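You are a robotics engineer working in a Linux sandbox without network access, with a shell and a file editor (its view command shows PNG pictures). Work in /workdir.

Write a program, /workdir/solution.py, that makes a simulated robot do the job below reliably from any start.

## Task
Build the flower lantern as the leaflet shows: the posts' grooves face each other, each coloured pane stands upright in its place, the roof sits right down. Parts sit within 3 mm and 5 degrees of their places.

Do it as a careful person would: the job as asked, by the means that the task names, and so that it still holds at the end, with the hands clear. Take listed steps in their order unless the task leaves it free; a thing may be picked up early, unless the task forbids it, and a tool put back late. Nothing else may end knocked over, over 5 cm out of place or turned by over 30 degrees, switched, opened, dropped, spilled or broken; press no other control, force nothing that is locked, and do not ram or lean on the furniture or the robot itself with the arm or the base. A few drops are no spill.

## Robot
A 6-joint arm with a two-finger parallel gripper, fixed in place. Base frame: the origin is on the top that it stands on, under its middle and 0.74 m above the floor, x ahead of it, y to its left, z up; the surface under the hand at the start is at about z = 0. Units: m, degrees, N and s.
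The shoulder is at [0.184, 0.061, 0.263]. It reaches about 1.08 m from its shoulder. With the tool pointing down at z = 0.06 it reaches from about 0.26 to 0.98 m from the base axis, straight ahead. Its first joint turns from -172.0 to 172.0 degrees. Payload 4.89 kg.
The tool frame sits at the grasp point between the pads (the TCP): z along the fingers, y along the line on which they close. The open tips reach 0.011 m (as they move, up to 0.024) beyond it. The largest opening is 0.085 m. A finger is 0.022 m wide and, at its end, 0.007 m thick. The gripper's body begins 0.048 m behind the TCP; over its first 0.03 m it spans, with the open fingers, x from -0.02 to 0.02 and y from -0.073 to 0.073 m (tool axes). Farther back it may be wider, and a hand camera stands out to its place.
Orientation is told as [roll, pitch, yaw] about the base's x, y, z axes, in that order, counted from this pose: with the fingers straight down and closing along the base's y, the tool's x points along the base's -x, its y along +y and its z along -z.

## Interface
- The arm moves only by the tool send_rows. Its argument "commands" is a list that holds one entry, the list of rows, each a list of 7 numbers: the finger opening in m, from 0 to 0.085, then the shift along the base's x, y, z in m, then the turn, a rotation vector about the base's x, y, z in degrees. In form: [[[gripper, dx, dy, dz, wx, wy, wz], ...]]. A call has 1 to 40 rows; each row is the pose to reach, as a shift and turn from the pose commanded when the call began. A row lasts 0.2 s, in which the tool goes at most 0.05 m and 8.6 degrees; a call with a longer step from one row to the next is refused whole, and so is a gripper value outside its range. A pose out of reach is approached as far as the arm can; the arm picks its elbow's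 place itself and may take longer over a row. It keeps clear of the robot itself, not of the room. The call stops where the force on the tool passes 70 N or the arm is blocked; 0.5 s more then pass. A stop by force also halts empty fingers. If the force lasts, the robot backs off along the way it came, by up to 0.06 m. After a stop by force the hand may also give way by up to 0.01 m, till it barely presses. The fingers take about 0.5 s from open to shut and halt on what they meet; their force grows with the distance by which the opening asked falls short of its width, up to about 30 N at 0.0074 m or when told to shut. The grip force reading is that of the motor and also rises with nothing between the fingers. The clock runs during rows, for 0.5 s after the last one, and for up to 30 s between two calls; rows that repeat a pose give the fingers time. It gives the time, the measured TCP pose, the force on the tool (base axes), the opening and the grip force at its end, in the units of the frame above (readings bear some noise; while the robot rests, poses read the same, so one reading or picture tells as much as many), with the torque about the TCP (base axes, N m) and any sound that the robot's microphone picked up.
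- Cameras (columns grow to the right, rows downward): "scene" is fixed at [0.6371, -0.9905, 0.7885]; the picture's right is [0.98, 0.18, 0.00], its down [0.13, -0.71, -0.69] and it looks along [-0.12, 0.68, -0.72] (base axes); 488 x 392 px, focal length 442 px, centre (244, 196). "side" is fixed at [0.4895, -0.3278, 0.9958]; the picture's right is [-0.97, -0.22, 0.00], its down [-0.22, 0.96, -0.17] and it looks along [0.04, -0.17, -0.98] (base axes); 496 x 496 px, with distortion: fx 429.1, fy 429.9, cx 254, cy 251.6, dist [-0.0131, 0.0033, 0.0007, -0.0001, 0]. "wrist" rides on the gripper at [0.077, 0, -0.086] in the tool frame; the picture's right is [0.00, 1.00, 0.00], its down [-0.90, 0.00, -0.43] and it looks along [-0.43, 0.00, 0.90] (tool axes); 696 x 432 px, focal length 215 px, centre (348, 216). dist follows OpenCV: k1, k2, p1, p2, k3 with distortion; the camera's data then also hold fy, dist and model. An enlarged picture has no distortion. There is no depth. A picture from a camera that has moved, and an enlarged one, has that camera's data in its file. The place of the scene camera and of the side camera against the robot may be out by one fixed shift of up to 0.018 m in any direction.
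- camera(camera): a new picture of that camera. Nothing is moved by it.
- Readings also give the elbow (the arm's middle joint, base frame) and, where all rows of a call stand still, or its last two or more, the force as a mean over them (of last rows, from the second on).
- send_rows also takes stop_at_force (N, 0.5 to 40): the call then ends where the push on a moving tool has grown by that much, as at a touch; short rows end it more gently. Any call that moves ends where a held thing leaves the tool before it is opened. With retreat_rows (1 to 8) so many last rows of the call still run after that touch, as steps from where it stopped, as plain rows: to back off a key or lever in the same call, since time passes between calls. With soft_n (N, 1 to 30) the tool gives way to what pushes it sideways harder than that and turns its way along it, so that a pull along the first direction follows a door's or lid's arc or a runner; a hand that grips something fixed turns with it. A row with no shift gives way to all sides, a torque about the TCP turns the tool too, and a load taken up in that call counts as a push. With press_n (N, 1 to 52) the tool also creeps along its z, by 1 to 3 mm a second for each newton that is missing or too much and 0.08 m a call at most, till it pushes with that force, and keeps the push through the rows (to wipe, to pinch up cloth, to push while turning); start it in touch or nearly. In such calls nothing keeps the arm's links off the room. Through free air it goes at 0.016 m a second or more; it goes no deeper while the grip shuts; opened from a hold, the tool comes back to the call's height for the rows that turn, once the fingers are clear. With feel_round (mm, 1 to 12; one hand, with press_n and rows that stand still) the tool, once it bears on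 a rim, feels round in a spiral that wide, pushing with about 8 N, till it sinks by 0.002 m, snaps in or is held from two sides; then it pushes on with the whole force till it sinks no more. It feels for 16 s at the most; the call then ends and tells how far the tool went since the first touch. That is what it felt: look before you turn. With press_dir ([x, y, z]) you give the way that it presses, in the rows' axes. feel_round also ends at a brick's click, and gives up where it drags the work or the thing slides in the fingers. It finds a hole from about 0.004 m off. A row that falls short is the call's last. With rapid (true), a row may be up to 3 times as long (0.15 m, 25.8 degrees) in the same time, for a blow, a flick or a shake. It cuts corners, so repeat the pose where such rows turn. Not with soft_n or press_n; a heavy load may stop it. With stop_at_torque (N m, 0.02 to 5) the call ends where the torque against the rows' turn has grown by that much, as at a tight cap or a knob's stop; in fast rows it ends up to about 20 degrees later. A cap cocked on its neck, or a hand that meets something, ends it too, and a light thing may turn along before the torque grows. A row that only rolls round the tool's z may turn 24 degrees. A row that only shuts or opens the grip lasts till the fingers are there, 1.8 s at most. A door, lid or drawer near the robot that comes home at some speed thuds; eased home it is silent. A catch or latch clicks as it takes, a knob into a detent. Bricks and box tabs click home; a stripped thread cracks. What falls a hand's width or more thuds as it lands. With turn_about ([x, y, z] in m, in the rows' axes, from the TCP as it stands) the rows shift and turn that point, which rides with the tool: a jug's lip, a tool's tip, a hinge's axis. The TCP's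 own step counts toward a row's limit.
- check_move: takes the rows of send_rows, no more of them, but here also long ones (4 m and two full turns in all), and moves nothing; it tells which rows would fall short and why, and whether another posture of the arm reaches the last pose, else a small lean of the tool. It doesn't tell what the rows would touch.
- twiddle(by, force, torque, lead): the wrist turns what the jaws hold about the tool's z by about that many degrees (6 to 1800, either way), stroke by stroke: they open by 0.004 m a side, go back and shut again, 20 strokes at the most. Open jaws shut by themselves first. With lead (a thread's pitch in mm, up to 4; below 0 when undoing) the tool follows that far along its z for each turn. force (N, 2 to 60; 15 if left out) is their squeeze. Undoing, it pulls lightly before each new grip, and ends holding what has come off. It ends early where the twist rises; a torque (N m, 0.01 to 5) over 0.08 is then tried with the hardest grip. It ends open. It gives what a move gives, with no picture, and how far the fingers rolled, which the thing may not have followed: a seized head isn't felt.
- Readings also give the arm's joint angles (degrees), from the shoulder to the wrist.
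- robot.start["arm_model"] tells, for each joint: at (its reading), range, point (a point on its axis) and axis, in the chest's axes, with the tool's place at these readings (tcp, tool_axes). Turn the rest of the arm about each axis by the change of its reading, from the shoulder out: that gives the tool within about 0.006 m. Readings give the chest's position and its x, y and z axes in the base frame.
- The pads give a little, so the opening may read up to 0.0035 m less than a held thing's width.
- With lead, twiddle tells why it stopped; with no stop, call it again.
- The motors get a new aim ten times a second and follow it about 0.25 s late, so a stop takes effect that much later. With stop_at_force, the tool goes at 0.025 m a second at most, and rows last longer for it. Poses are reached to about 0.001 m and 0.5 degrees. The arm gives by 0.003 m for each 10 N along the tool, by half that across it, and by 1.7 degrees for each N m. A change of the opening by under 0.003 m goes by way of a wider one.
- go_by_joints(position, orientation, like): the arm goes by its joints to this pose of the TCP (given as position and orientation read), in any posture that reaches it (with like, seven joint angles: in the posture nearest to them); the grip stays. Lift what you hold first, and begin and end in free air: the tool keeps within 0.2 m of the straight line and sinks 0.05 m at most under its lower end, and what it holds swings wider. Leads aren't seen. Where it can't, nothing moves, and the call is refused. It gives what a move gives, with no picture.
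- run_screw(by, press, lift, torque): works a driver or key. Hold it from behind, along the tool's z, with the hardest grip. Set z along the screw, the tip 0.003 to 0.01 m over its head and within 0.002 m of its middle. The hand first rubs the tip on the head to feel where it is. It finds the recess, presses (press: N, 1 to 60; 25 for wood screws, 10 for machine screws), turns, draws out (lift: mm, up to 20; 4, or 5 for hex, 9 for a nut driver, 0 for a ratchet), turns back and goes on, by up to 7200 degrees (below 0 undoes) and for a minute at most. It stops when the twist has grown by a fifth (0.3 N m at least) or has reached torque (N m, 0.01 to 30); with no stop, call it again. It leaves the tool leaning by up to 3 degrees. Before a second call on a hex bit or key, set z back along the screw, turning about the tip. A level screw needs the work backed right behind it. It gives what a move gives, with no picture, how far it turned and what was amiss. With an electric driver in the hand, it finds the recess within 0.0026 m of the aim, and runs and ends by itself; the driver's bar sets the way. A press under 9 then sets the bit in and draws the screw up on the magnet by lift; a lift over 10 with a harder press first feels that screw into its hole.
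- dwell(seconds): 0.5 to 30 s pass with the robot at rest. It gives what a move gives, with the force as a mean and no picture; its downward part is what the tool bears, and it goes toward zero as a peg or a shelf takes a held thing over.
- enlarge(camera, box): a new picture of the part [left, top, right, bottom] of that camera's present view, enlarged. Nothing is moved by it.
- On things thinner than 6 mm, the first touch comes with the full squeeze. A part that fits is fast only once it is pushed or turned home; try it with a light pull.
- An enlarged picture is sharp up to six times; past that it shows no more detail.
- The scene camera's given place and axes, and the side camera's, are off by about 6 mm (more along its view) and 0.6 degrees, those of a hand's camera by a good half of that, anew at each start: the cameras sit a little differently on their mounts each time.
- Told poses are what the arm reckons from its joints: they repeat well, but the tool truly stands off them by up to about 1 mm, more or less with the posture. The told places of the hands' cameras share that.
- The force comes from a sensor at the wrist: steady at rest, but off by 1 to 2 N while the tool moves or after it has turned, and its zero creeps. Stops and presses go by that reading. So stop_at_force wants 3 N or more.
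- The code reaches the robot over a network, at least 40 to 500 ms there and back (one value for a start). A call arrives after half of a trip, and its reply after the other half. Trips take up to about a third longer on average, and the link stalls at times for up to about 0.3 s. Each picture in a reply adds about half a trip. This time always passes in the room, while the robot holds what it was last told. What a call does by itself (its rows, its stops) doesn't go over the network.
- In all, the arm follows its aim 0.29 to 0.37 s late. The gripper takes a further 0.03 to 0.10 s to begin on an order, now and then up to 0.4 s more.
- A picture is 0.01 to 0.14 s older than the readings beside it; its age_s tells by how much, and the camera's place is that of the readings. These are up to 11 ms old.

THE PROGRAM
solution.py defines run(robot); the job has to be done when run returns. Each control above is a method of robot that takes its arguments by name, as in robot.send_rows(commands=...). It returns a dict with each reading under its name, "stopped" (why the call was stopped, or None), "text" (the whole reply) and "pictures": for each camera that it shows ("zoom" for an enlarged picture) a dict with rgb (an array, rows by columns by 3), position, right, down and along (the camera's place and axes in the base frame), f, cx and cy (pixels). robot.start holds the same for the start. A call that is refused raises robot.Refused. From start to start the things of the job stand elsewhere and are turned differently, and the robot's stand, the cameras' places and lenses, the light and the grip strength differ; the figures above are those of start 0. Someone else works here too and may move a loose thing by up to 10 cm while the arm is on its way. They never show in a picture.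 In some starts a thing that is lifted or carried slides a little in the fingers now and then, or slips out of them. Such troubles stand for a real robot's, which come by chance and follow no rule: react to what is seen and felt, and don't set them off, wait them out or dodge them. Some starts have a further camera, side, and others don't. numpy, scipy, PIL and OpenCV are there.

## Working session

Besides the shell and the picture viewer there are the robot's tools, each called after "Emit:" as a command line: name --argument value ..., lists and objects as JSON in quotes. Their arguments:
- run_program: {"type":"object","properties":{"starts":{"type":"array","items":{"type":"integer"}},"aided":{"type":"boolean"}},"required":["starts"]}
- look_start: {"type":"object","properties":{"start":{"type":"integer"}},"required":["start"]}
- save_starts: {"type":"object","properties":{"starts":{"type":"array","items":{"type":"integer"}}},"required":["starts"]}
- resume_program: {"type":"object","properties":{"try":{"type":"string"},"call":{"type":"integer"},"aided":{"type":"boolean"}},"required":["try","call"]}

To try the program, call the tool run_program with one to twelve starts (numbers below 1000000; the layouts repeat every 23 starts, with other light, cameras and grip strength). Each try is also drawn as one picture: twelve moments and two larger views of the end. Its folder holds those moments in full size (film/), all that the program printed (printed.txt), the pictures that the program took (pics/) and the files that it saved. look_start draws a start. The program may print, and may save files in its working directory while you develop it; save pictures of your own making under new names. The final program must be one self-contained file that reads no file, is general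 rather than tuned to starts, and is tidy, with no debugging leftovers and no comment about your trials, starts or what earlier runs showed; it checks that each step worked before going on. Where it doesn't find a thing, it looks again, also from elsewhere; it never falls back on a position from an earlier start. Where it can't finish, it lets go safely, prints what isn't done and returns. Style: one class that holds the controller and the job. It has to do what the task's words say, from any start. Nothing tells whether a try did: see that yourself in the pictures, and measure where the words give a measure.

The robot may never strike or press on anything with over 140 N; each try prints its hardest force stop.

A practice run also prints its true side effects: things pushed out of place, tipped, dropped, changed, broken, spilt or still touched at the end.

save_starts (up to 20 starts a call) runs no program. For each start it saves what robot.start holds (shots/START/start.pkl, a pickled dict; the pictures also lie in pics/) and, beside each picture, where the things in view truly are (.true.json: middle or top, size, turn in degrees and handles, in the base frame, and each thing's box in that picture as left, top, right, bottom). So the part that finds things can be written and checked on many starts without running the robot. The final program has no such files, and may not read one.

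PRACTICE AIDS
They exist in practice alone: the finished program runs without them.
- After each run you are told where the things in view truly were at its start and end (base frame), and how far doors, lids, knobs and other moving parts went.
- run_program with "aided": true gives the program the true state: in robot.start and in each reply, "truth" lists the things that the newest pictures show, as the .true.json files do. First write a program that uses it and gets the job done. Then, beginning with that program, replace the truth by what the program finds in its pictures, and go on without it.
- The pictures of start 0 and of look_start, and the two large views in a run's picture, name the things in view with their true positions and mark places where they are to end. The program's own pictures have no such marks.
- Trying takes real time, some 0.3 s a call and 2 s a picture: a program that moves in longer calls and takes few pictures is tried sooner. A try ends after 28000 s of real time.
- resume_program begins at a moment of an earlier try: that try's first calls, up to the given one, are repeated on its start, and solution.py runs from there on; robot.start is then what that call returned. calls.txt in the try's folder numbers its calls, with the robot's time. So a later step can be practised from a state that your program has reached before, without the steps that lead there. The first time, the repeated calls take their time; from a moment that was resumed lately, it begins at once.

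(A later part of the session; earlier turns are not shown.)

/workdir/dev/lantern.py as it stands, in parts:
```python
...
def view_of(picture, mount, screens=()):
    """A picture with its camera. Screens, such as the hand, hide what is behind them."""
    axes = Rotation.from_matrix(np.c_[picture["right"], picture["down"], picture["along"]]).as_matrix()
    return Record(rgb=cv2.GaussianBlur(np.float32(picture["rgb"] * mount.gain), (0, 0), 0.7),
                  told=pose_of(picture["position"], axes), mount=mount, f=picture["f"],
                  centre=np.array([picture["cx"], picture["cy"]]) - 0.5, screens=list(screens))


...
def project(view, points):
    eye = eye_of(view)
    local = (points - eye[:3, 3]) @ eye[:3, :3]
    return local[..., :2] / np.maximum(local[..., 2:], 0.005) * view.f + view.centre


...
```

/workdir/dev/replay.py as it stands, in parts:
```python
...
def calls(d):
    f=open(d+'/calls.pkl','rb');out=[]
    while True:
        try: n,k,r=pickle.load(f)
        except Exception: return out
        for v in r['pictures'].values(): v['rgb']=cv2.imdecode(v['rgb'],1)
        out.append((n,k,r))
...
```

```bash
cd /workdir && sed -n 271,510p src/60_job.py; cat dev/drops.py dev/harness.py build.py dev/replay.py dev/stats.py dev/pics.py
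```

```text
        for part in self.things:
            if part.lost:
                self.find(part)
        posts = min(itertools.permutations(posts), key=lambda row: sum(
            norm(turn_between(post.pose, self.base.pose @ place)) for post, place in zip(row, POST_PLACES)))
        self.parts = [candle, *posts, *panes, roof]
        for part, place in zip(self.parts, [CANDLE_PLACE, *POST_PLACES, *PANE_PLACES.values(), ROOF_PLACE]):
            part.place = place

    # ------------------------------------------------------------ choosing grips

    def effort(self, part, pose, chosen):
        """How awkward the chosen grips are with the part at this pose, and the room that the fingers have."""
        tools, widths = pose @ part.grips.poses[chosen], part.grips.widths[chosen]
        arm, lean = arm_at(tools), np.degrees(np.arccos(np.clip(-tools[:, 2, 2], -1, 1)))
        twist = np.degrees(np.arccos(np.clip((tools[:, :3, 0] * arm.link).sum(1), -1, 1)))
        cost = (lean / 35) ** 2 + lean / 50 + (twist / 150) ** 2 + 30 * np.maximum(arm.span - 0.79, 0)
        room = np.where(arm.able & (lean < 72) & (twist < 160), 0.01, -1.0)
        ground = [thing for thing in self.things if thing.name in ("board", "table")]
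        others, itself = self.obstacles(part, *ground), boxes_of([Record(pose=pose, shape=part.shape)])
        for width, (out, up) in itertools.product(set(widths), ((0, 0), (0.02, 0), (0.04, 0), (0.04, 0.035), (0.04, 0.08))):
            live = np.nonzero((room > 0) & (widths == width))[0]
            if len(live):
                hand = hand_shape(width, 0.003)
                moved = pose_of(out * way_out(tools[live]) + up * Z) @ tools[live]
                spare = np.where(np.arange(len(hand.halves)) < 4, 0, 0.002)
                fits = ((shape_gaps(moved, hand, boxes_of(ground)) > spare).all(1) & (arm_gaps(moved, self.obstacles(part)) > 0.01)
                        & (shape_gaps(moved, hand, itself)[:, 4:] > 0.001).all(1))
                room[live] = np.minimum(room[live], np.where(fits, (shape_gaps(moved, hand, others) - spare).min(1), -1))
        return np.where(room > 0, cost + 3 * (1 - room / 0.01) ** 2, np.inf), room

    def plan(self, part, goals):
        """The easiest grip that takes the part to one of the goals, or None; a held part keeps its grip."""
        first, room = self.effort(part, part.pose, np.arange(len(part.grips.costs)))
        first, best = first + part.grips.costs, None
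        if self.held:
            first = np.where(np.arange(len(first)) == self.grip_index, 0, np.inf)
        for goal, same in itertools.product(goals, part.same):
            target = goal.anchor.pose @ goal.place @ same
            extra = goal.cost + norm(turn_between(part.pose, target)) / 300
            chosen = np.nonzero(first + extra < (best.cost if best else np.inf))[0]
            if len(chosen):
                second, room_there = self.effort(part, target, chosen)
                k = np.argmin(first[chosen] + second)
                index, cost = chosen[k], first[chosen[k]] + second[k] + extra
                if cost < (best.cost if best else np.inf):
                    best = Record(anchor=goal.anchor, place=goal.place @ same, entry=goal.entry, cost=cost, index=index,
                                  grip=part.grips.poses[index], width=part.grips.widths[index], rooms=(room[index], room_there[k]),
                                  tipped=min(norm(part.pose[2, :3] - target[2, :3]), 1))
        return best

    def seats_for(self, part):
        """The part's place; a pane that is held by its edges is let go higher up and slides home."""
        return [Record(anchor=self.base, place=shift(z=height) @ part.place, entry=part.entry - height, cost=100 * height)
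                for height in ((0, 0.03, 0.045, 0.06) if part.kind == "pane" else (0,))]

    def rests_for(self, part):
        """Free places to set a part down for a better grip: upright, or else lying side on to the robot."""
        places = [(slot, 0.02) for slot in RACK_SLOTS if part.kind == "pane"]
        for spot, rest, yaw in itertools.product(FREE_SPOTS, part.rests, turns_of(8)):
            if part.kind != "pane" or rest[2, 2] < 0.5:
                places.append((pose_of(spot) @ yaw @ shift(z=-carried(rest, part.shape.points)[:, 2].min()) @ rest, 0))
        goals = []
        for place, entry in places:
            pose = self.board.pose @ place
            lying = 12 + 4 * abs(pose[:3, 2] @ unit(pose[:3, 3])) if place[2, 2] < 0.5 else 0
            if shape_gaps(shift(z=entry + 0.01)[None] @ pose, part.shape, self.obstacles(part)).min() > 0.008:
                goals.append(Record(anchor=self.board, place=place, entry=entry, cost=lying + 4 * norm((pose - part.pose)[:2, 3])))
        return sorted(goals, key=lambda goal: goal.cost)

    # ------------------------------------------------------------ handling parts

    def still_there(self, part, views):
        views.append(self.snap(corners_of(part)))
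        pose = part.pose
        score = self.measure(part, views[-1:], doubt(1.5, 1.5, 1.5, 1, 1, 1))
        part.pose = pose
        if score < 0.35:
            raise RuntimeError("it is no longer where it was")
        self.measure(part, views, doubt(1, 1, 0.5, 0.1, 0.1, 0.7))

    def pick(self, part, plan):
        def tool(out):
            return pose_of(out * way_out(part.pose @ plan.grip)) @ part.pose @ plan.grip

        self.opening = min(plan.width + 0.006 + 1.6 * plan.rooms[0], WIDEST)
        views, part.sure = [], False
        self.travel(within_reach(shift(z=0.06) @ tool(0.045)))
        self.still_there(part, views)
        if not self.feel(within_reach(tool(0.04)), step=0.005):
            raise RuntimeError("the hand met something")
        self.still_there(part, views)
        if self.feel(tool(0.006)):
            self.feel(pose_of((tool(0) - self.tool)[:3, 3]) @ self.aim, 5, 0.002)
        if norm((tool(0) - self.tool)[:3, 3]) > 0.003:
            raise RuntimeError("the hand met something")
        self.set_fingers(0)
        if not -0.004 < self.width - plan.width < 0.003 or self.width < 0.001:
            raise RuntimeError("the fingers missed it")
        part.haunts = [part.pose, plan.anchor.pose @ plan.place]
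        self.held, self.grip, self.grip_index = part, plan.grip, plan.index
        if not self.feel(within_reach(shift(z=0.025) @ self.aim), 15):
            self.held = None
            raise RuntimeError("it is caught on something")

    def check_hold(self, plan):
        """Measures in the same pictures how far the held part has slid in the fingers, and where the base is.

        Tells whether the part's goal is still where it was thought to be."""
        part, lantern = self.held, self.lantern()
        points = corners_of(part)
        foot = points[points[:, 2] < points[:, 2].min() + 0.003]
        nearest = foot[norm(foot - (self.tool @ HAND_CAMERA)[:3, 3], axis=1).argmin()]
        views, support = [self.snap(np.r_[points, foot - 0.02 * Z], 0.01), self.snap(nearest[None], 0.025)], 1
        if plan.anchor is self.base:
            views.append(self.snap(corners_of(*lantern), 0.02))
            support = fit(views, lantern, [freedom(lantern, SLIDING)], self.present())
        closing = unit(self.tool[:3, 1] * [1, 1, 0])
        pivot = pose_of(self.tool[:3, 3], np.c_[np.cross(closing, Z), closing, Z])
        spread = doubt(0.6 + 3 * plan.tipped, 0.5, 1.5, 0.2, 0.2 + 2 * plan.tipped, 1.5 if part.kind == "roof" else 0.4)
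        shape, trials = HELD_PANE if plan.width < 0.005 else part.shape, []
        for slide in np.arange(0, 0.034, 0.003):
            trial = Record(pose=shift(z=-slide) @ self.tool @ inverse(plan.grip), shape=shape)
            score = fit(views, [trial], [freedom([trial], spread, pivot)], [trial, *without(self.present(), part)], 12)
            trials.append((score - slide, trial.pose))
        _, part.pose = max(trials, key=lambda result: result[0])
        self.grip = inverse(part.pose) @ self.tool
        return support > 0.42

    def put(self, part, plan):
        """Lowers the held part into its place, searching a little to the sides if it stands on the rim."""
        down = -plan.place[2, :3]
        foot = down[None] * (part.shape.points @ down).max()

        def above(height):
            return within_reach(shift(z=plan.entry + height) @ plan.anchor.pose @ plan.place @ self.grip)

        def miss(aside=(0, 0, 0)):
            return (carried(plan.anchor.pose @ plan.place, foot + aside) - carried(part.pose, foot))[0]

        def lower(height, aside=(0, 0, 0), force=5, step=0.004):
            return miss()[2] + height > 0 or self.feel(pose_of(miss(aside) + height * Z) @ self.aim, force, step)

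        self.travel(above(0.04))
        if not self.check_hold(plan):
            self.base.sure = False
            self.find_base(self.base.pose)
            self.travel(above(0.04))
            self.check_hold(plan)
        for aside in SEARCH_PATTERN:
            self.feel(pose_of(miss(aside) - miss()) @ above(0.02))
            lower(plan.entry + 0.011, aside)
            self.check_hold(plan)
            for height, step in ((plan.entry + 0.003, 0.004), (plan.entry - 0.006, 0.0015), (0.003, 0.004), (-0.004, 0.0015)):
                if not lower(height, aside * (height > 0.003), 5, step):
                    break
            if abs(miss()[2]) > 0.002:
                self.check_hold(plan)
            if 0.002 < -miss()[2] < plan.entry - 0.007:
                lower(-0.003, force=12, step=0.003)
            if -miss()[2] < np.clip(plan.entry / 2, 0.002, 0.015):
                return self.let_go(plan.width + 0.006 + 1.2 * plan.rooms[1])
            self.feel(above(0.03), 25)
        raise RuntimeError("it does not go into its place")

    def let_go(self, opening):
        self.held = None
        self.set_fingers(opening)
        self.feel(within_reach(pose_of(0.04 * way_out(self.aim)) @ self.aim), 15)

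    def sits_right(self, part, views, leeway):
        seat = most_like(self.base.pose @ part.place @ part.same, part.pose)
        part.fitted = False
        spread = doubt(0.2, 1.5, 2, 2, 0.5, 2) if part.kind == "pane" else doubt(1.5, 1.5, 2, 2, 2, 2)
        score = self.best_pose(part, [seat, shift(z=(part.pose - seat)[2, 3]) @ seat], views, leeway * spread)
        twist = turn_between(seat, part.pose)[:2 if part.kind == "candle" else 3]
        return score > 0.3 and norm((part.pose - seat)[:3, 3]) < 0.0026 and norm(twist) < 4

    def check_lantern(self, newest):
        """Looks whether the parts are in their places, and once more from other sides if any seems not to be."""
        parts = [newest] + [part for part in self.parts if part.fitted and newest.kind != "roof"]
        for leans in (((-12, -12), (12, 5)), ((15, -20), (-15, 15), (0, 0))):
            if parts:
                views = [self.look(corners_of(self.base, *parts), lean) for lean in leans]
                fit(views, self.lantern(), [freedom(self.lantern(), SLIDING)], self.present())
                for part in parts:
                    if not part.fitted or sum(len(outline(view, part, self.present())[0]) for view in views) > 50:
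                        part.fitted = self.sits_right(part, views, 1 if part is newest else 0.1)
                parts = [part for part in parts if not part.fitted]

    def work_on(self, part):
        """One go at a part: it is put in its place, or else set down where it is easier to take."""
        if not self.held:
            self.find(part)
        plan = not self.held and self.plan(part, self.seats_for(part)) or self.plan(part, self.rests_for(part))
        if not plan:
            raise LookupError(f"there is no way to move the {part.name}")
        if not self.held:
            self.pick(part, plan)
        self.put(part, plan)
        if plan.anchor is self.base:
            self.check_lantern(part)

    def withdraw(self):
        """Sets down anything that is still held, and lifts the hand clear."""
        with contextlib.suppress(RuntimeError):
            if self.held:
                self.feel(shift(z=-corners_of(self.held)[:, 2].min()) @ self.aim, 4)
                self.let_go(self.width + 0.015)
        self.rise(0.4)

    def build(self):
        try:
            self.take_stock()
            while part := next((part for part in self.parts if not part.fitted), None):
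                part.tries += 1
                if part.tries > 12:
                    raise LookupError(f"the {part.name} could not be fitted")
                try:
                    self.work_on(part)
                except (RuntimeError, self.robot.Refused) as trouble:
                    print(f"{part.name}: {trouble}")
                    if not self.held:
                        self.let_go(max(self.opening, self.width + 0.008))
            print("The lantern is built.")
        except (LookupError, RuntimeError, self.robot.Refused) as trouble:
            left = ", ".join(part.name for part in self.parts if not part.fitted) or "all parts"
            print(f"Not done, because {trouble}. Still to be fitted: {left}.")
        self.withdraw()


def run(robot):
    LanternBuilder(robot).build()
# ---- practice only: drops parts on purpose at a random moment of the carry
def dropper(job):
    rng=np.random.default_rng(int(abs(sum(job.robot.start['position']))*1e4)+SEED)
    send0,put0,work0=job.send,job.put,job.work_on
    st=Record(armed=False)
    def put(part,plan):
        st.armed=part.kind in DROP and not getattr(part,'dropped',False) and rng.random()<DROP[part.kind]
        part.dropped=True
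        return put0(part,plan)
    def send(poses,**o):
        if st.armed and job.held:
            st.armed=False;k=rng.integers(1,min(len(poses),30)+1);part=job.held
            P=np.concatenate([poses,[poses[-1]]*3])[:k+2]
            rows=np.c_[np.r_[np.zeros(k),[job.width+.012]*2],P[:,:3,3]-job.aim[:3,3],turn_between(job.aim,P)]
            job.read(job.robot.send_rows(commands=[rows.tolist()]));job.aim=P[-1]
            print('#%d DROP'%job.robot.n,part.name,k,len(poses),pstr(inverse(job.board.pose)@part.pose))
            part.lost,job.held=True,None
            raise RuntimeError('dropped')
        return send0(poses,**o)
    def work(part):
        try:
            if part.tries>7: raise LookupError('too many tries')
            work0(part)
        except LookupError as e:
            print('SKIP',part.name,e);job.withdraw();job.parts=without(job.parts,part)
            if part.kind=='post': job.parts=[p for p in job.parts if p.kind not in('pane',)]
    job.send,job.put,job.work_on=send,put,work
SETUP.append(dropper)
# ---- practice harness (never part of the final program)
import sys, os, pickle, traceback, time, functools
np.set_printoptions(precision=2,suppress=True,linewidth=200)
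def pstr(T): return '%s %s'%((T[:3,3]*1e3).round(1),Rotation.from_matrix(T[:3,:3]).as_euler('xyz',degrees=True).round(1))
class Spy:
    def __init__(s,r): s.r=r; s.start=r.start; s.Refused=r.Refused; s.n=0; s.f=open('calls.pkl','wb'); s.dump('start',{},r.start)
    def dump(s,name,kw,rep):
        rep=dict(rep); rep['pictures']={k:dict(v,rgb=cv2.imencode('.png',np.asarray(v['rgb']))[1]) for k,v in rep.get('pictures',{}).items()}
        pickle.dump((name,kw,rep),s.f); s.f.flush()
    def __getattr__(s,name):
        def call(**kw):
            rep=getattr(s.r,name)(**kw); s.n+=1; s.dump(name,kw,rep)
            if rep.get('stopped') or 'out of reach' in rep['text'] or 'heard' in rep['text']:
                print('   #%d'%s.n,str(rep.get('stopped'))[:60],[l[:80] for l in rep['text'].split('\n') if 'reach' in l or 'heard' in l],rep.get('position'),rep.get('time'))
            return rep
        return call
def traced():
    B=LanternBuilder
    def rel(s,T): return pstr(inverse(s.board.pose)@T)
    def wrap(name,say):
        f=getattr(B,name,None)
        if f is None: return
        @functools.wraps(f)
        def g(s,*a,**k):
            t=time.process_time(); r=f(s,*a,**k)
            if name=='plan' or say(s,r,*a): print('#%d %s'%(s.robot.n,name),say(s,r,*a),'(%.0fs)'%(time.process_time()-t) if time.process_time()-t>3 else '',flush=True)
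            return r
        setattr(B,name,g)
    wrap('locate_board',lambda s,r:pstr(s.board.pose))
    wrap('calibrate',lambda s,r,*a:'mount '+pstr(s.mount.pose)+' board '+pstr(s.board.pose)+' %.2f'%LAST[0])
    wrap('guesses',lambda s,r,t,*a:t.name+' %d '%len(r)+' | '.join(rel(s,p) for p in r[:2]))
    wrap('recognise',lambda s,r,t,*a:'%s %s %s %s'%(t.name,r,rel(s,t.pose),np.array(SC[-9 if t.kind=='post' and abs(t.pose[2,2])<.9 else -5 if t.kind=='post' else -1:])))
    wrap('still_there',lambda s,r,t,*a:'%s %s %s'%(t.name,rel(s,t.pose),np.array(SC[-2:])))
    wrap('plan',lambda s,r,t,*a:'%s cost %.1f w %.3f rooms %s pick %s to %s %s lean %.0f'%(t.name,r.cost,r.width,np.array(r.rooms)*1e3,stance_of(t.pose@r.grip)[[3,4,6]].round(),r.anchor.name,pstr(r.place),norm(stance_of(r.anchor.pose@r.place@r.grip)[3:6])) if r else None)
    wrap('pick',lambda s,r,t,p:'%s w %.4f grip %s'%(t.name,s.width,pstr(inverse(s.grip@DOWN))))
    wrap('check_hold',lambda s,r,p,*a:'%.2f %.2f grip %s off %s'%(ALL[-13],max(ALL[-12:]),pstr(inverse(s.grip@DOWN)),pstr(inverse(p.anchor.pose@p.place)@s.held.pose)))
    wrap('put',lambda s,r,t,p,*a:'%s off %s'%(t.name,pstr(inverse(p.anchor.pose@p.place)@t.pose)))
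    wrap('sits_right',lambda s,r,t,p,l:None if r and l<1 and SC[-1]>.45 else '%s %s %s off %s base %s'%(t.name,r,np.array(SC[-2:]),pstr(inverse(s.base.pose@t.place)@t.pose),rel(s,s.base.pose)))
    wrap('stem_height',lambda s,r,*a:r)
    wrap('nudge',lambda s,r,t,*a:'%s %s %s'%(t.name,r,rel(s,t.pose)))
    LAST=[None];SC=[];ALL=[]
    f0=fit
    def fit2(*a,**k): LAST[0]=f0(*a,**k); ALL.append(LAST[0]); return LAST[0]
    globals()['fit']=fit2
    m0=B.measure
    def m2(*a,**k): SC.append(m0(*a,**k)); return SC[-1]
    B.measure=m2
SETUP=[]
def run(robot):
    out=sys.stdout; sys.stdout=open('log.txt','w'); traced()
    try:
        job=LanternBuilder(Spy(robot))
        for f in SETUP: f(job)
        job.build()
    except Exception: traceback.print_exc(file=sys.stdout)
    print('cpu %.0f'%time.process_time())
    sys.stdout.close(); sys.stdout=out
    print(''.join(l for l in open('log.txt') if l[0] not in '# ')[-160:])
import glob,sys
src=''.join(open(f).read() for f in sorted(glob.glob('/workdir/src/*.py'))).rstrip()+'\n'
open('/workdir/dev/lantern.py','w').write(src)
if len(sys.argv)>1:
    extra=''.join('\n\n'+open(f'/workdir/dev/{a}.py').read() for a in sys.argv[1:] if a!='final')
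    open('/workdir/solution.py','w').write(src+extra)
"""replay.py RUN_DIR [extra]: runs the current source against the recorded replies (pictures come as recorded)."""
import sys,os,pickle,cv2,numpy as np
def calls(d):
    f=open(d+'/calls.pkl','rb');out=[]
    while True:
        try: n,k,r=pickle.load(f)
        except Exception: return out
        for v in r['pictures'].values(): v['rgb']=cv2.imdecode(v['rgb'],1)
        out.append((n,k,r))
class End(BaseException): pass
class Fake:
    class Refused(Exception): pass
    def __init__(s,d,stop=10**9): s.c=calls(d); s.start=s.c[0][2]; s.n=0; s.stop=stop
    def __getattr__(s,name):
        def call(**kw):
            s.n+=1
            if s.n>=len(s.c) or s.n>s.stop or s.c[s.n][0]!=name: raise End('diverged/ended at %d'%s.n)
            return s.c[s.n][2]
        return call
def replay(d,stop=10**9,extra=(),quiet=False):
    G={}
    exec(compile(open('/workdir/dev/lantern.py').read(),'/workdir/dev/lantern.py','exec'),G)
    for e in ('harness',*extra): exec(open(f'/workdir/dev/{e}.py').read(),G)
    if not quiet: G['traced']()
    job=G['LanternBuilder'](Fake(d,stop))
    for f in G['SETUP']: f(job)
    try: job.build()
    except End as e: print(e)
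    return job,G
if __name__=='__main__': replay(sys.argv[1],extra=sys.argv[2:])
"""one line per run: per put the number of checks, the slide; least scores"""
import sys,glob,re
for d in sorted(glob.glob('/workdir/runs/%s*'%sys.argv[1])):
    L=open(d+'/log.txt').read().split('\n');out=[];n=0;base=1;still=1;sits=1;rec=1;g0=0;g=0;msgs=[]
    for l in L:
        w=l.split()
        f=[float(x) for x in re.findall(r'-?\d+\.\d*',l)]
        if len(w)<2: continue
        if w[1]=='pick': n=0;g0=f[3]
        elif w[1]=='check_hold':
            if n==0: base=min(base,f[0])
            n+=1;g=f[4]
        elif w[1]=='put': out.append('%s%d%s'%(w[2][0],n,'(%d)'%(g0-g) if abs(g0-g)>4 else ''))
        elif w[1]=='still_there': still=min(still,f[6])
        elif w[1]=='sits_right': sits=min(sits,max(f[:2])) if 'True' in l else sits; out+=['!'+w[2][0]]*('False' in l)
        elif w[1]=='recognise' and 'True' in l: rec=min(rec,max(f[6:]))
        elif l[0] not in '# ' and w[0]!='cpu': out.append('<%s>'%l[:34])
    print(d[-6:].strip('start'),'base %.2f still %.2f sits %.2f rec %.2f'%(base,still,sits,rec),' '.join(out))
"""pics.py RUN n1 n2 ... -> /tmp/a.png"""
import sys;sys.path.insert(0,'/workdir/dev')
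from show import *
from replay import *
import glob
d=sys.argv[1]
if not d.startswith('runs'): d=sorted(glob.glob('/workdir/runs/*start'+d))[-1]
c=calls(d)
ns=[int(a) for a in sys.argv[2:]]
ims=[]
for n in ns:
    while not c[n][2]['pictures']: n-=1
    im=list(c[n][2]['pictures'].values())[0]['rgb'].copy(); cv2.putText(im,str(n),(5,25),0,.8,(255,0,0),2); ims.append(im)
sheet(ims,'/tmp/a.png',2 if len(ims)<=4 else 3,1 if len(ims)<=4 else .66)
```

```bash
cd /workdir && ls runs | tail -8; cut -c1-200 runs/014_start324/log.txt | sed -n 14,60p
```

```text
013_start283
013_start287
013_start313
013_start314
014_start322
014_start323
014_start324
014_start326
#23 recognise post True [-235.8  -90.3   78.9] [ 0.1  0.  90.7] [0.61 0.61 0.71 0.67 0.56] 
#23 recognise post True [-235.2  -24.9   79.1] [ -0.1  -0.  -89.2] [0.58 0.58 0.48 0.57 0.67] 
#29 recognise candle True [ 74.6 103.   23.9] [-0.   0.1 -0.3] [0.93] 
#29 plan candle cost 1.2 w 0.038 rooms [9.89 4.  ] pick [   0.   -0. -100.] to base [ 0.  0. 15.] [0. 0. 0.] lean 0 
#31 still_there candle [ 74.1 103.3  23.7] [-0.   0.1 -0.2] [0.92 0.91] 
#33 still_there candle [ 74.2 103.2  23.6] [-0.   0.1 -0.1] [0.9  0.91] 
#37 pick candle w 0.0375 grip [ -0.   -0.  -16.9] [ 0.  0. 55.] 
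#38 DROP candle 7 9 [  0.  -55.3 103.1] [-0.3  0.   0.2]
candle: dropped
#48 guesses candle 0  
#56 guesses candle 0  
   #57 None ['out of reach, approached as far as the arm can: row 10 (row 10: the arm would me'] [0.1707, -0.3393, 0.3134] 131.5
candle: the arm was stopped on its way
   #59 None ['out of reach, approached as far as the arm can: row 3 (row 3: the arm would meet'] [0.1694, -0.3382, 0.3177] 134.9
#67 guesses candle 0  
#75 guesses candle 0  
   #76 None ['out of reach, approached as far as the arm can: row 10 (row 10: the arm would me'] [0.1698, -0.3388, 0.3139] 169.9
candle: the arm was stopped on its way
   #78 None ['out of reach, approached as far as the arm can: row 3 (row 3: the arm would meet'] [0.1686, -0.3379, 0.3182] 173.3
#86 guesses candle 0  
#94 guesses candle 0  
   #95 None ['out of reach, approached as far as the arm can: row 10 (row 10: the arm would me'] [0.17, -0.3391, 0.3131] 206.7
candle: the arm was stopped on its way
   #97 None ['out of reach, approached as far as the arm can: row 3 (row 3: the arm would meet'] [0.1693, -0.3381, 0.319] 210.1
#105 guesses candle 0  
#113 guesses candle 0  
   #114 None ['out of reach, approached as far as the arm can: row 10 (row 10: the arm would me'] [0.1704, -0.3391, 0.3129] 243.8
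candle: the arm was stopped on its way
   #116 None ['out of reach, approached as far as the arm can: row 3 (row 3: the arm would meet'] [0.1687, -0.3379, 0.3177] 247.2
#124 guesses candle 0  
#132 guesses candle 0  
   #133 None ['out of reach, approached as far as the arm can: row 10 (row 10: the arm would me'] [0.1705, -0.3396, 0.313] 281.3
candle: the arm was stopped on its way
   #135 None ['out of reach, approached as far as the arm can: row 3 (row 3: the arm would meet'] [0.1695, -0.3387, 0.3175] 284.6
#143 guesses candle 0  
#151 guesses candle 0  
   #152 None ['out of reach, approached as far as the arm can: row 10 (row 10: the arm would me'] [0.1695, -0.3391, 0.3132] 318.8
candle: the arm was stopped on its way
   #154 None ['out of reach, approached as far as the arm can: row 2 (row 2: the arm would meet'] [0.1694, -0.3382, 0.3153] 322.0
SKIP candle too many tries
   #155 None ['out of reach, approached as far as the arm can: row 2 (row 2: the arm would meet'] [0.1694, -0.3381, 0.3534] 323.5
#155 plan post cost 0.1 w 0.016 rooms [10. 10.] pick [  0.   0. -44.] to base [ 43.  -43.   51.5] [ 0.  0. 90.] lean 0 
#157 still_there post [-235.7  -90.4   79. ] [ 0.1  0.  90.2] [0.73 0.73] 
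#159 still_there post [-235.8  -90.5   79.2] [ 0.1  0.  90. ] [0.71 0.7 ] 
#163 pick post w 0.0161 grip [  0.   -0.  -56.1] [ 0.  0. 90.] 
   #164 None ['heard: thud'] [0.4563, -0.5956, 0.2899] 346.4
#164 DROP post 12 18 [ 42.9 -98.4 233. ] [ 0.3  0.1 90. ]
```

```bash
cd /workdir && PYTHONPATH=dev python - <<'E'
from replay import *
c=calls('runs/014_start324')
print(c[57][2]['text'])
print(c[0][2]['text'][:600])
E
grep -h locate_board runs/01[0-4]*/log.txt | awk '{print $3,$4,$5,$6,$NF}' | head -40
python dev/pics.py 324 40 42 44 46 50 52 54 56 48
```

```text
[ 601.7 -390. 0. -45.]
[ 529. -461. 0.] -45.]
[ 597.8 -390.8 -0. -45.1]
[ 499. -501.6 -0. -45.1]
[ 566.2 -355.8 0. -45.2]
[ 530. -463.3 -0. -44.7]
[ 527.1 -534.2 0. -44.9]
[ 530.9 -531.1 -0. -44.9]
[ 600. -393.4 0. -45.1]
[ 527.9 -460.5 0. -45.2]
[ 565.2 -496.3 -0. -45.]
[ 565.2 -352.6 0. -44.9]
[ 599.1 -386.9 0. -44.6]
[ 601.9 -393.7 -0. -44.9]
[ 600.6 -392.9 -0. -45.]
[ 600.1 -392.8 -0. -44.7]
[ 531.1 -460.5 -0. -44.8]
[ 561.1 -497.3 0. -45.1]
[ 500.1 -500.7 -0. -45.]
[ 531.5 -530.8 -0. -44.9]
[ 600. -392.8 -0. -44.7]
[ 531.2 -460.6 -0. -44.7]
[ 604.3 -391.9 -0. -45.1]
[ 494.6 -497.6 0. -44.5]
[ 498.9 -493.4 -0. -44.9]
[ 564.7 -426. -0. -44.8]Traceback (most recent call last):
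  File "<stdin>", line 1, in <module>
  File "/workdir/dev/replay.py", line 2, in <module>
    import sys,os,pickle,cv2,numpy as np
ModuleNotFoundError: No module named 'cv2'
```

View /tmp/a.png

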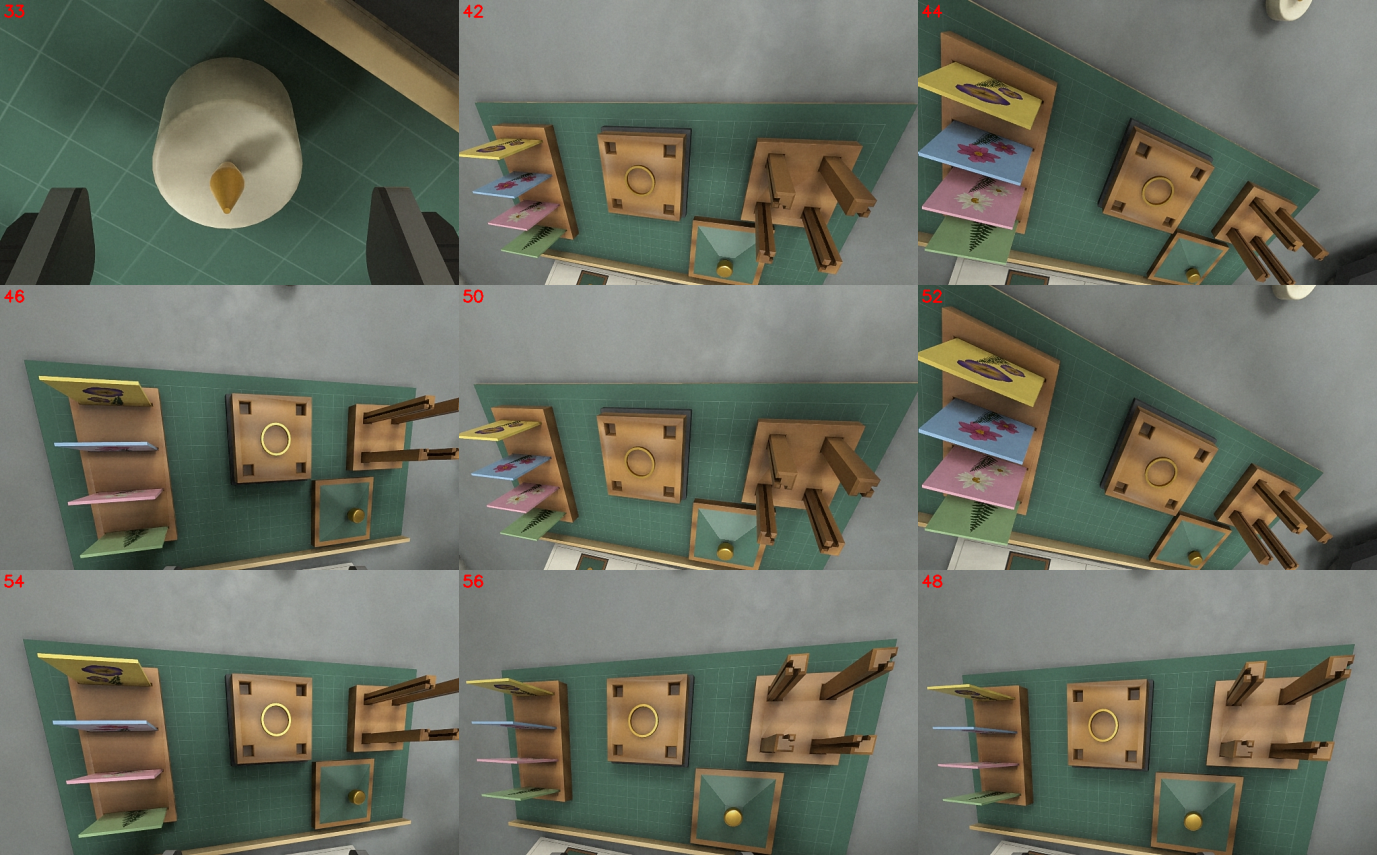

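```bash
cd /workdir && echo $PYTHONPATH; cat > p <<'E'
#!/bin/bash
PYTHONPATH=/workdir/dev:$PYTHONPATH exec python "$@"
E
chmod +x p; ./p - <<'E'
from replay import *
c=calls('runs/014_start324')
print(c[57][2]['text'])
print(c[57][2].keys())
print(c[0][2]['arm_model'])
E
grep -h "out of reach" runs/0*/log.txt | cut -c1-170 | sed 's/#[0-9]*//' | sort | uniq | head -30
```

```text
time: 131.5
position: [0.1707, -0.3393, 0.3134]
orientation: [-18.5, -9.0, 46.6]
ft_force: [0.9, -3.2, 3.4]
ft_torque: [0.49, 0.31, 0.11]
gripper_width: 0.0851
grasp_force: 0.0
joint angles: [-109.7, -27.4, 0.0, 132.0, 104.2, 69.5, -154.9]
elbow: [0.1331, 0.1819, 0.6401]
out of reach, approached as far as the arm can: row 10 (row 10: the arm would meet the robot's body; short by 0.006 m and 0.0 degrees)
joints allow a turn about the tool's z of: [330.0, -20.0]
chest position: [-0.0002, 0.0002, 0.2629]
chest axes: [[1.0, -0.0001, 0.0], [0.0001, 1.0, 0.0], [0.0, 0.0, 1.0]]
dict_keys(['stopped', 'text', 'time', 'position', 'orientation', 'ft_force', 'ft_torque', 'gripper_width', 'grasp_force', 'joint angles', 'elbow', 'out of reach, approached as far as the arm can', "joints allow a turn about the tool's z of", 'chest position', 'chest axes', 'pictures'])
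{'at': [-105.02, 12.28, 0.0, 97.44, 109.81, 90.01, -104.91], 'range': [[-170.0, 170.0], [-95.0, 112.0], [0.0, 0.0], [2.0, 164.0], [-66.0, 273.0], [-170.0, 170.0], [-175.0, 175.0]], 'point': [[0.06, 0.0, 0.0], [0.1933, -0.0358, 0.0], [0.1933, -0.0358, 0.0], [0.0433, -0.0891, 0.4153], [-0.0523, -0.4455, 0.2831], [0.0703, -0.4784, 0.2831], [0.0443, -0.5752, 0.1833]], 'axis': [[0.0, 0.0, 1.0], [0.9658, -0.2592, 0.0], [0.0, 0.0, 0.0], [0.9658, -0.2592, 0.0], [-0.9658, 0.2592, 0.0], [0.2592, 0.9658, -0.0017], [-0.0006, -0.0016, -1.0]], 'slides': [False, False, False, False, False, False, False], 'tcp': [0.0443, -0.5754, 0.0412], 'tool_axes': [[-1.0, 0.0019, 0.0006], [0.0019, 1.0, -0.0016], [-0.0006, -0.0016, -1.0]]}
    None ['out of reach, approached as far as the arm can: row 10 (row 10: the arm would me'] [0.1694, -0.3395, 0.3129] 1115.7
    None ['out of reach, approached as far as the arm can: row 10 (row 10: the arm would me'] [0.1695, -0.3391, 0.3132] 318.8
    None ['out of reach, approached as far as the arm can: row 10 (row 10: the arm would me'] [0.1698, -0.3388, 0.3139] 169.9
    None ['out of reach, approached as far as the arm can: row 10 (row 10: the arm would me'] [0.1699, -0.3401, 0.3137] 1032.8
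    None ['out of reach, approached as far as the arm can: row 10 (row 10: the arm would me'] [0.17, -0.3391, 0.3131] 206.7
    None ['out of reach, approached as far as the arm can: row 10 (row 10: the arm would me'] [0.1704, -0.3391, 0.3129] 243.8
    None ['out of reach, approached as far as the arm can: row 10 (row 10: the arm would me'] [0.1705, -0.3396, 0.313] 281.3
    None ['out of reach, approached as far as the arm can: row 10 (row 10: the arm would me'] [0.1707, -0.3393, 0.3134] 131.5
    None ['out of reach, approached as far as the arm can: row 18 (row 18: the arm would me'] [0.1756, -0.3316, 0.313] 861.7
    None ['out of reach, approached as far as the arm can: row 2 (row 2: the arm would meet'] [0.1694, -0.3381, 0.3534] 323.5
    None ['out of reach, approached as far as the arm can: row 2 (row 2: the arm would meet'] [0.1694, -0.3382, 0.3153] 322.0
    None ['out of reach, approached as far as the arm can: row 3 (row 3: the arm would meet'] [0.1686, -0.3379, 0.3182] 173.3
    None ['out of reach, approached as far as the arm can: row 3 (row 3: the arm would meet'] [0.1687, -0.3379, 0.3177] 247.2
    None ['out of reach, approached as far as the arm can: row 3 (row 3: the arm would meet'] [0.1693, -0.3381, 0.319] 210.1
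    None ['out of reach, approached as far as the arm can: row 3 (row 3: the arm would meet'] [0.1694, -0.3382, 0.3177] 134.9
    None ['out of reach, approached as far as the arm can: row 3 (row 3: the arm would meet'] [0.1695, -0.3387, 0.3175] 284.6
    None ['out of reach, approached as far as the arm can: row 3 (row 3: the arm would meet'] [0.1739, -0.3306, 0.3189] 864.5
```

```bash
cd /workdir && ls runs/014_start324 runs/014_start324/film | head -40
```

```text
runs/014_start324:
calls.pkl
calls.txt
film
film.png
log.txt
pics
printed.txt
solution.py

runs/014_start324/film:
00_0s.png
01_45s.png
02_85s.png
03_132s.png
04_196s.png
05_277s.png
06_386s.png
07_534s.png
08_734s.png
09_857s.png
10_1011s.png
11_1139s.png
```

```bash
cd /workdir; ./p - <<'E'
import cv2,numpy as np
a=[cv2.imread('runs/014_start324/film/'+f) for f in ('03_132s.png','11_1139s.png')]
print(a[0].shape)
cv2.imwrite('/tmp/a.png',np.hstack(a))
E
```

```text
(400, 640, 3)
```

View /tmp/a.png

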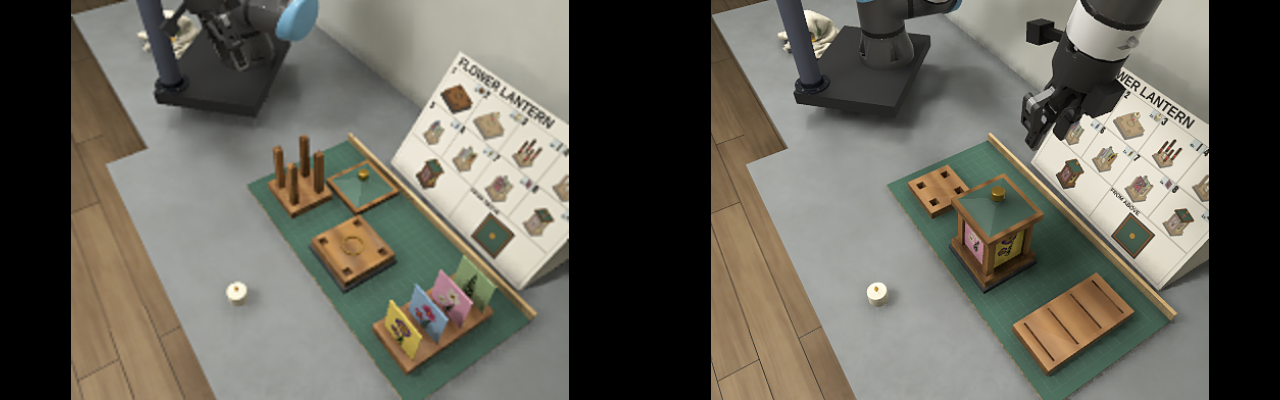

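```bash
cd /workdir && ./p - <<'E'
from replay import *
from lantern import *
import glob
ims=[]
for d in ('014_start324','014_start323'):
    c=calls('runs/'+d)
    for k,p in c[0][2]['pictures'].items():
        if k=='wrist': continue
        v=view_of(p,Record(pose=np.eye(4),gain=1));im=cv2.resize(p['rgb'],None,fx=2,fy=2)
        for x in np.arange(-.2,.31,.1):
            for y in np.arange(-.3,.11,.1):
                q=project(v,np.array([x,y,.03]))*2;cv2.circle(im,tuple(q.astype(int)),2,(255,0,0),-1);cv2.putText(im,'%.1f,%.1f'%(x,y),tuple(q.astype(int)),0,.35,(255,255,0),1)
        ims.append(im[:780,:960]);print(d,k,p['position'])
cv2.imwrite('/tmp/a.png',np.hstack(ims[:2])[...,::-1])
E
```

```text
014_start324 scene [ 0.5108 -1.0717  0.8297]
014_start324 side [ 0.2421 -0.565   0.9994]
014_start323 scene [ 0.6113 -1.0904  0.7596]
014_start323 side [ 0.5423 -0.526   0.9859]
```

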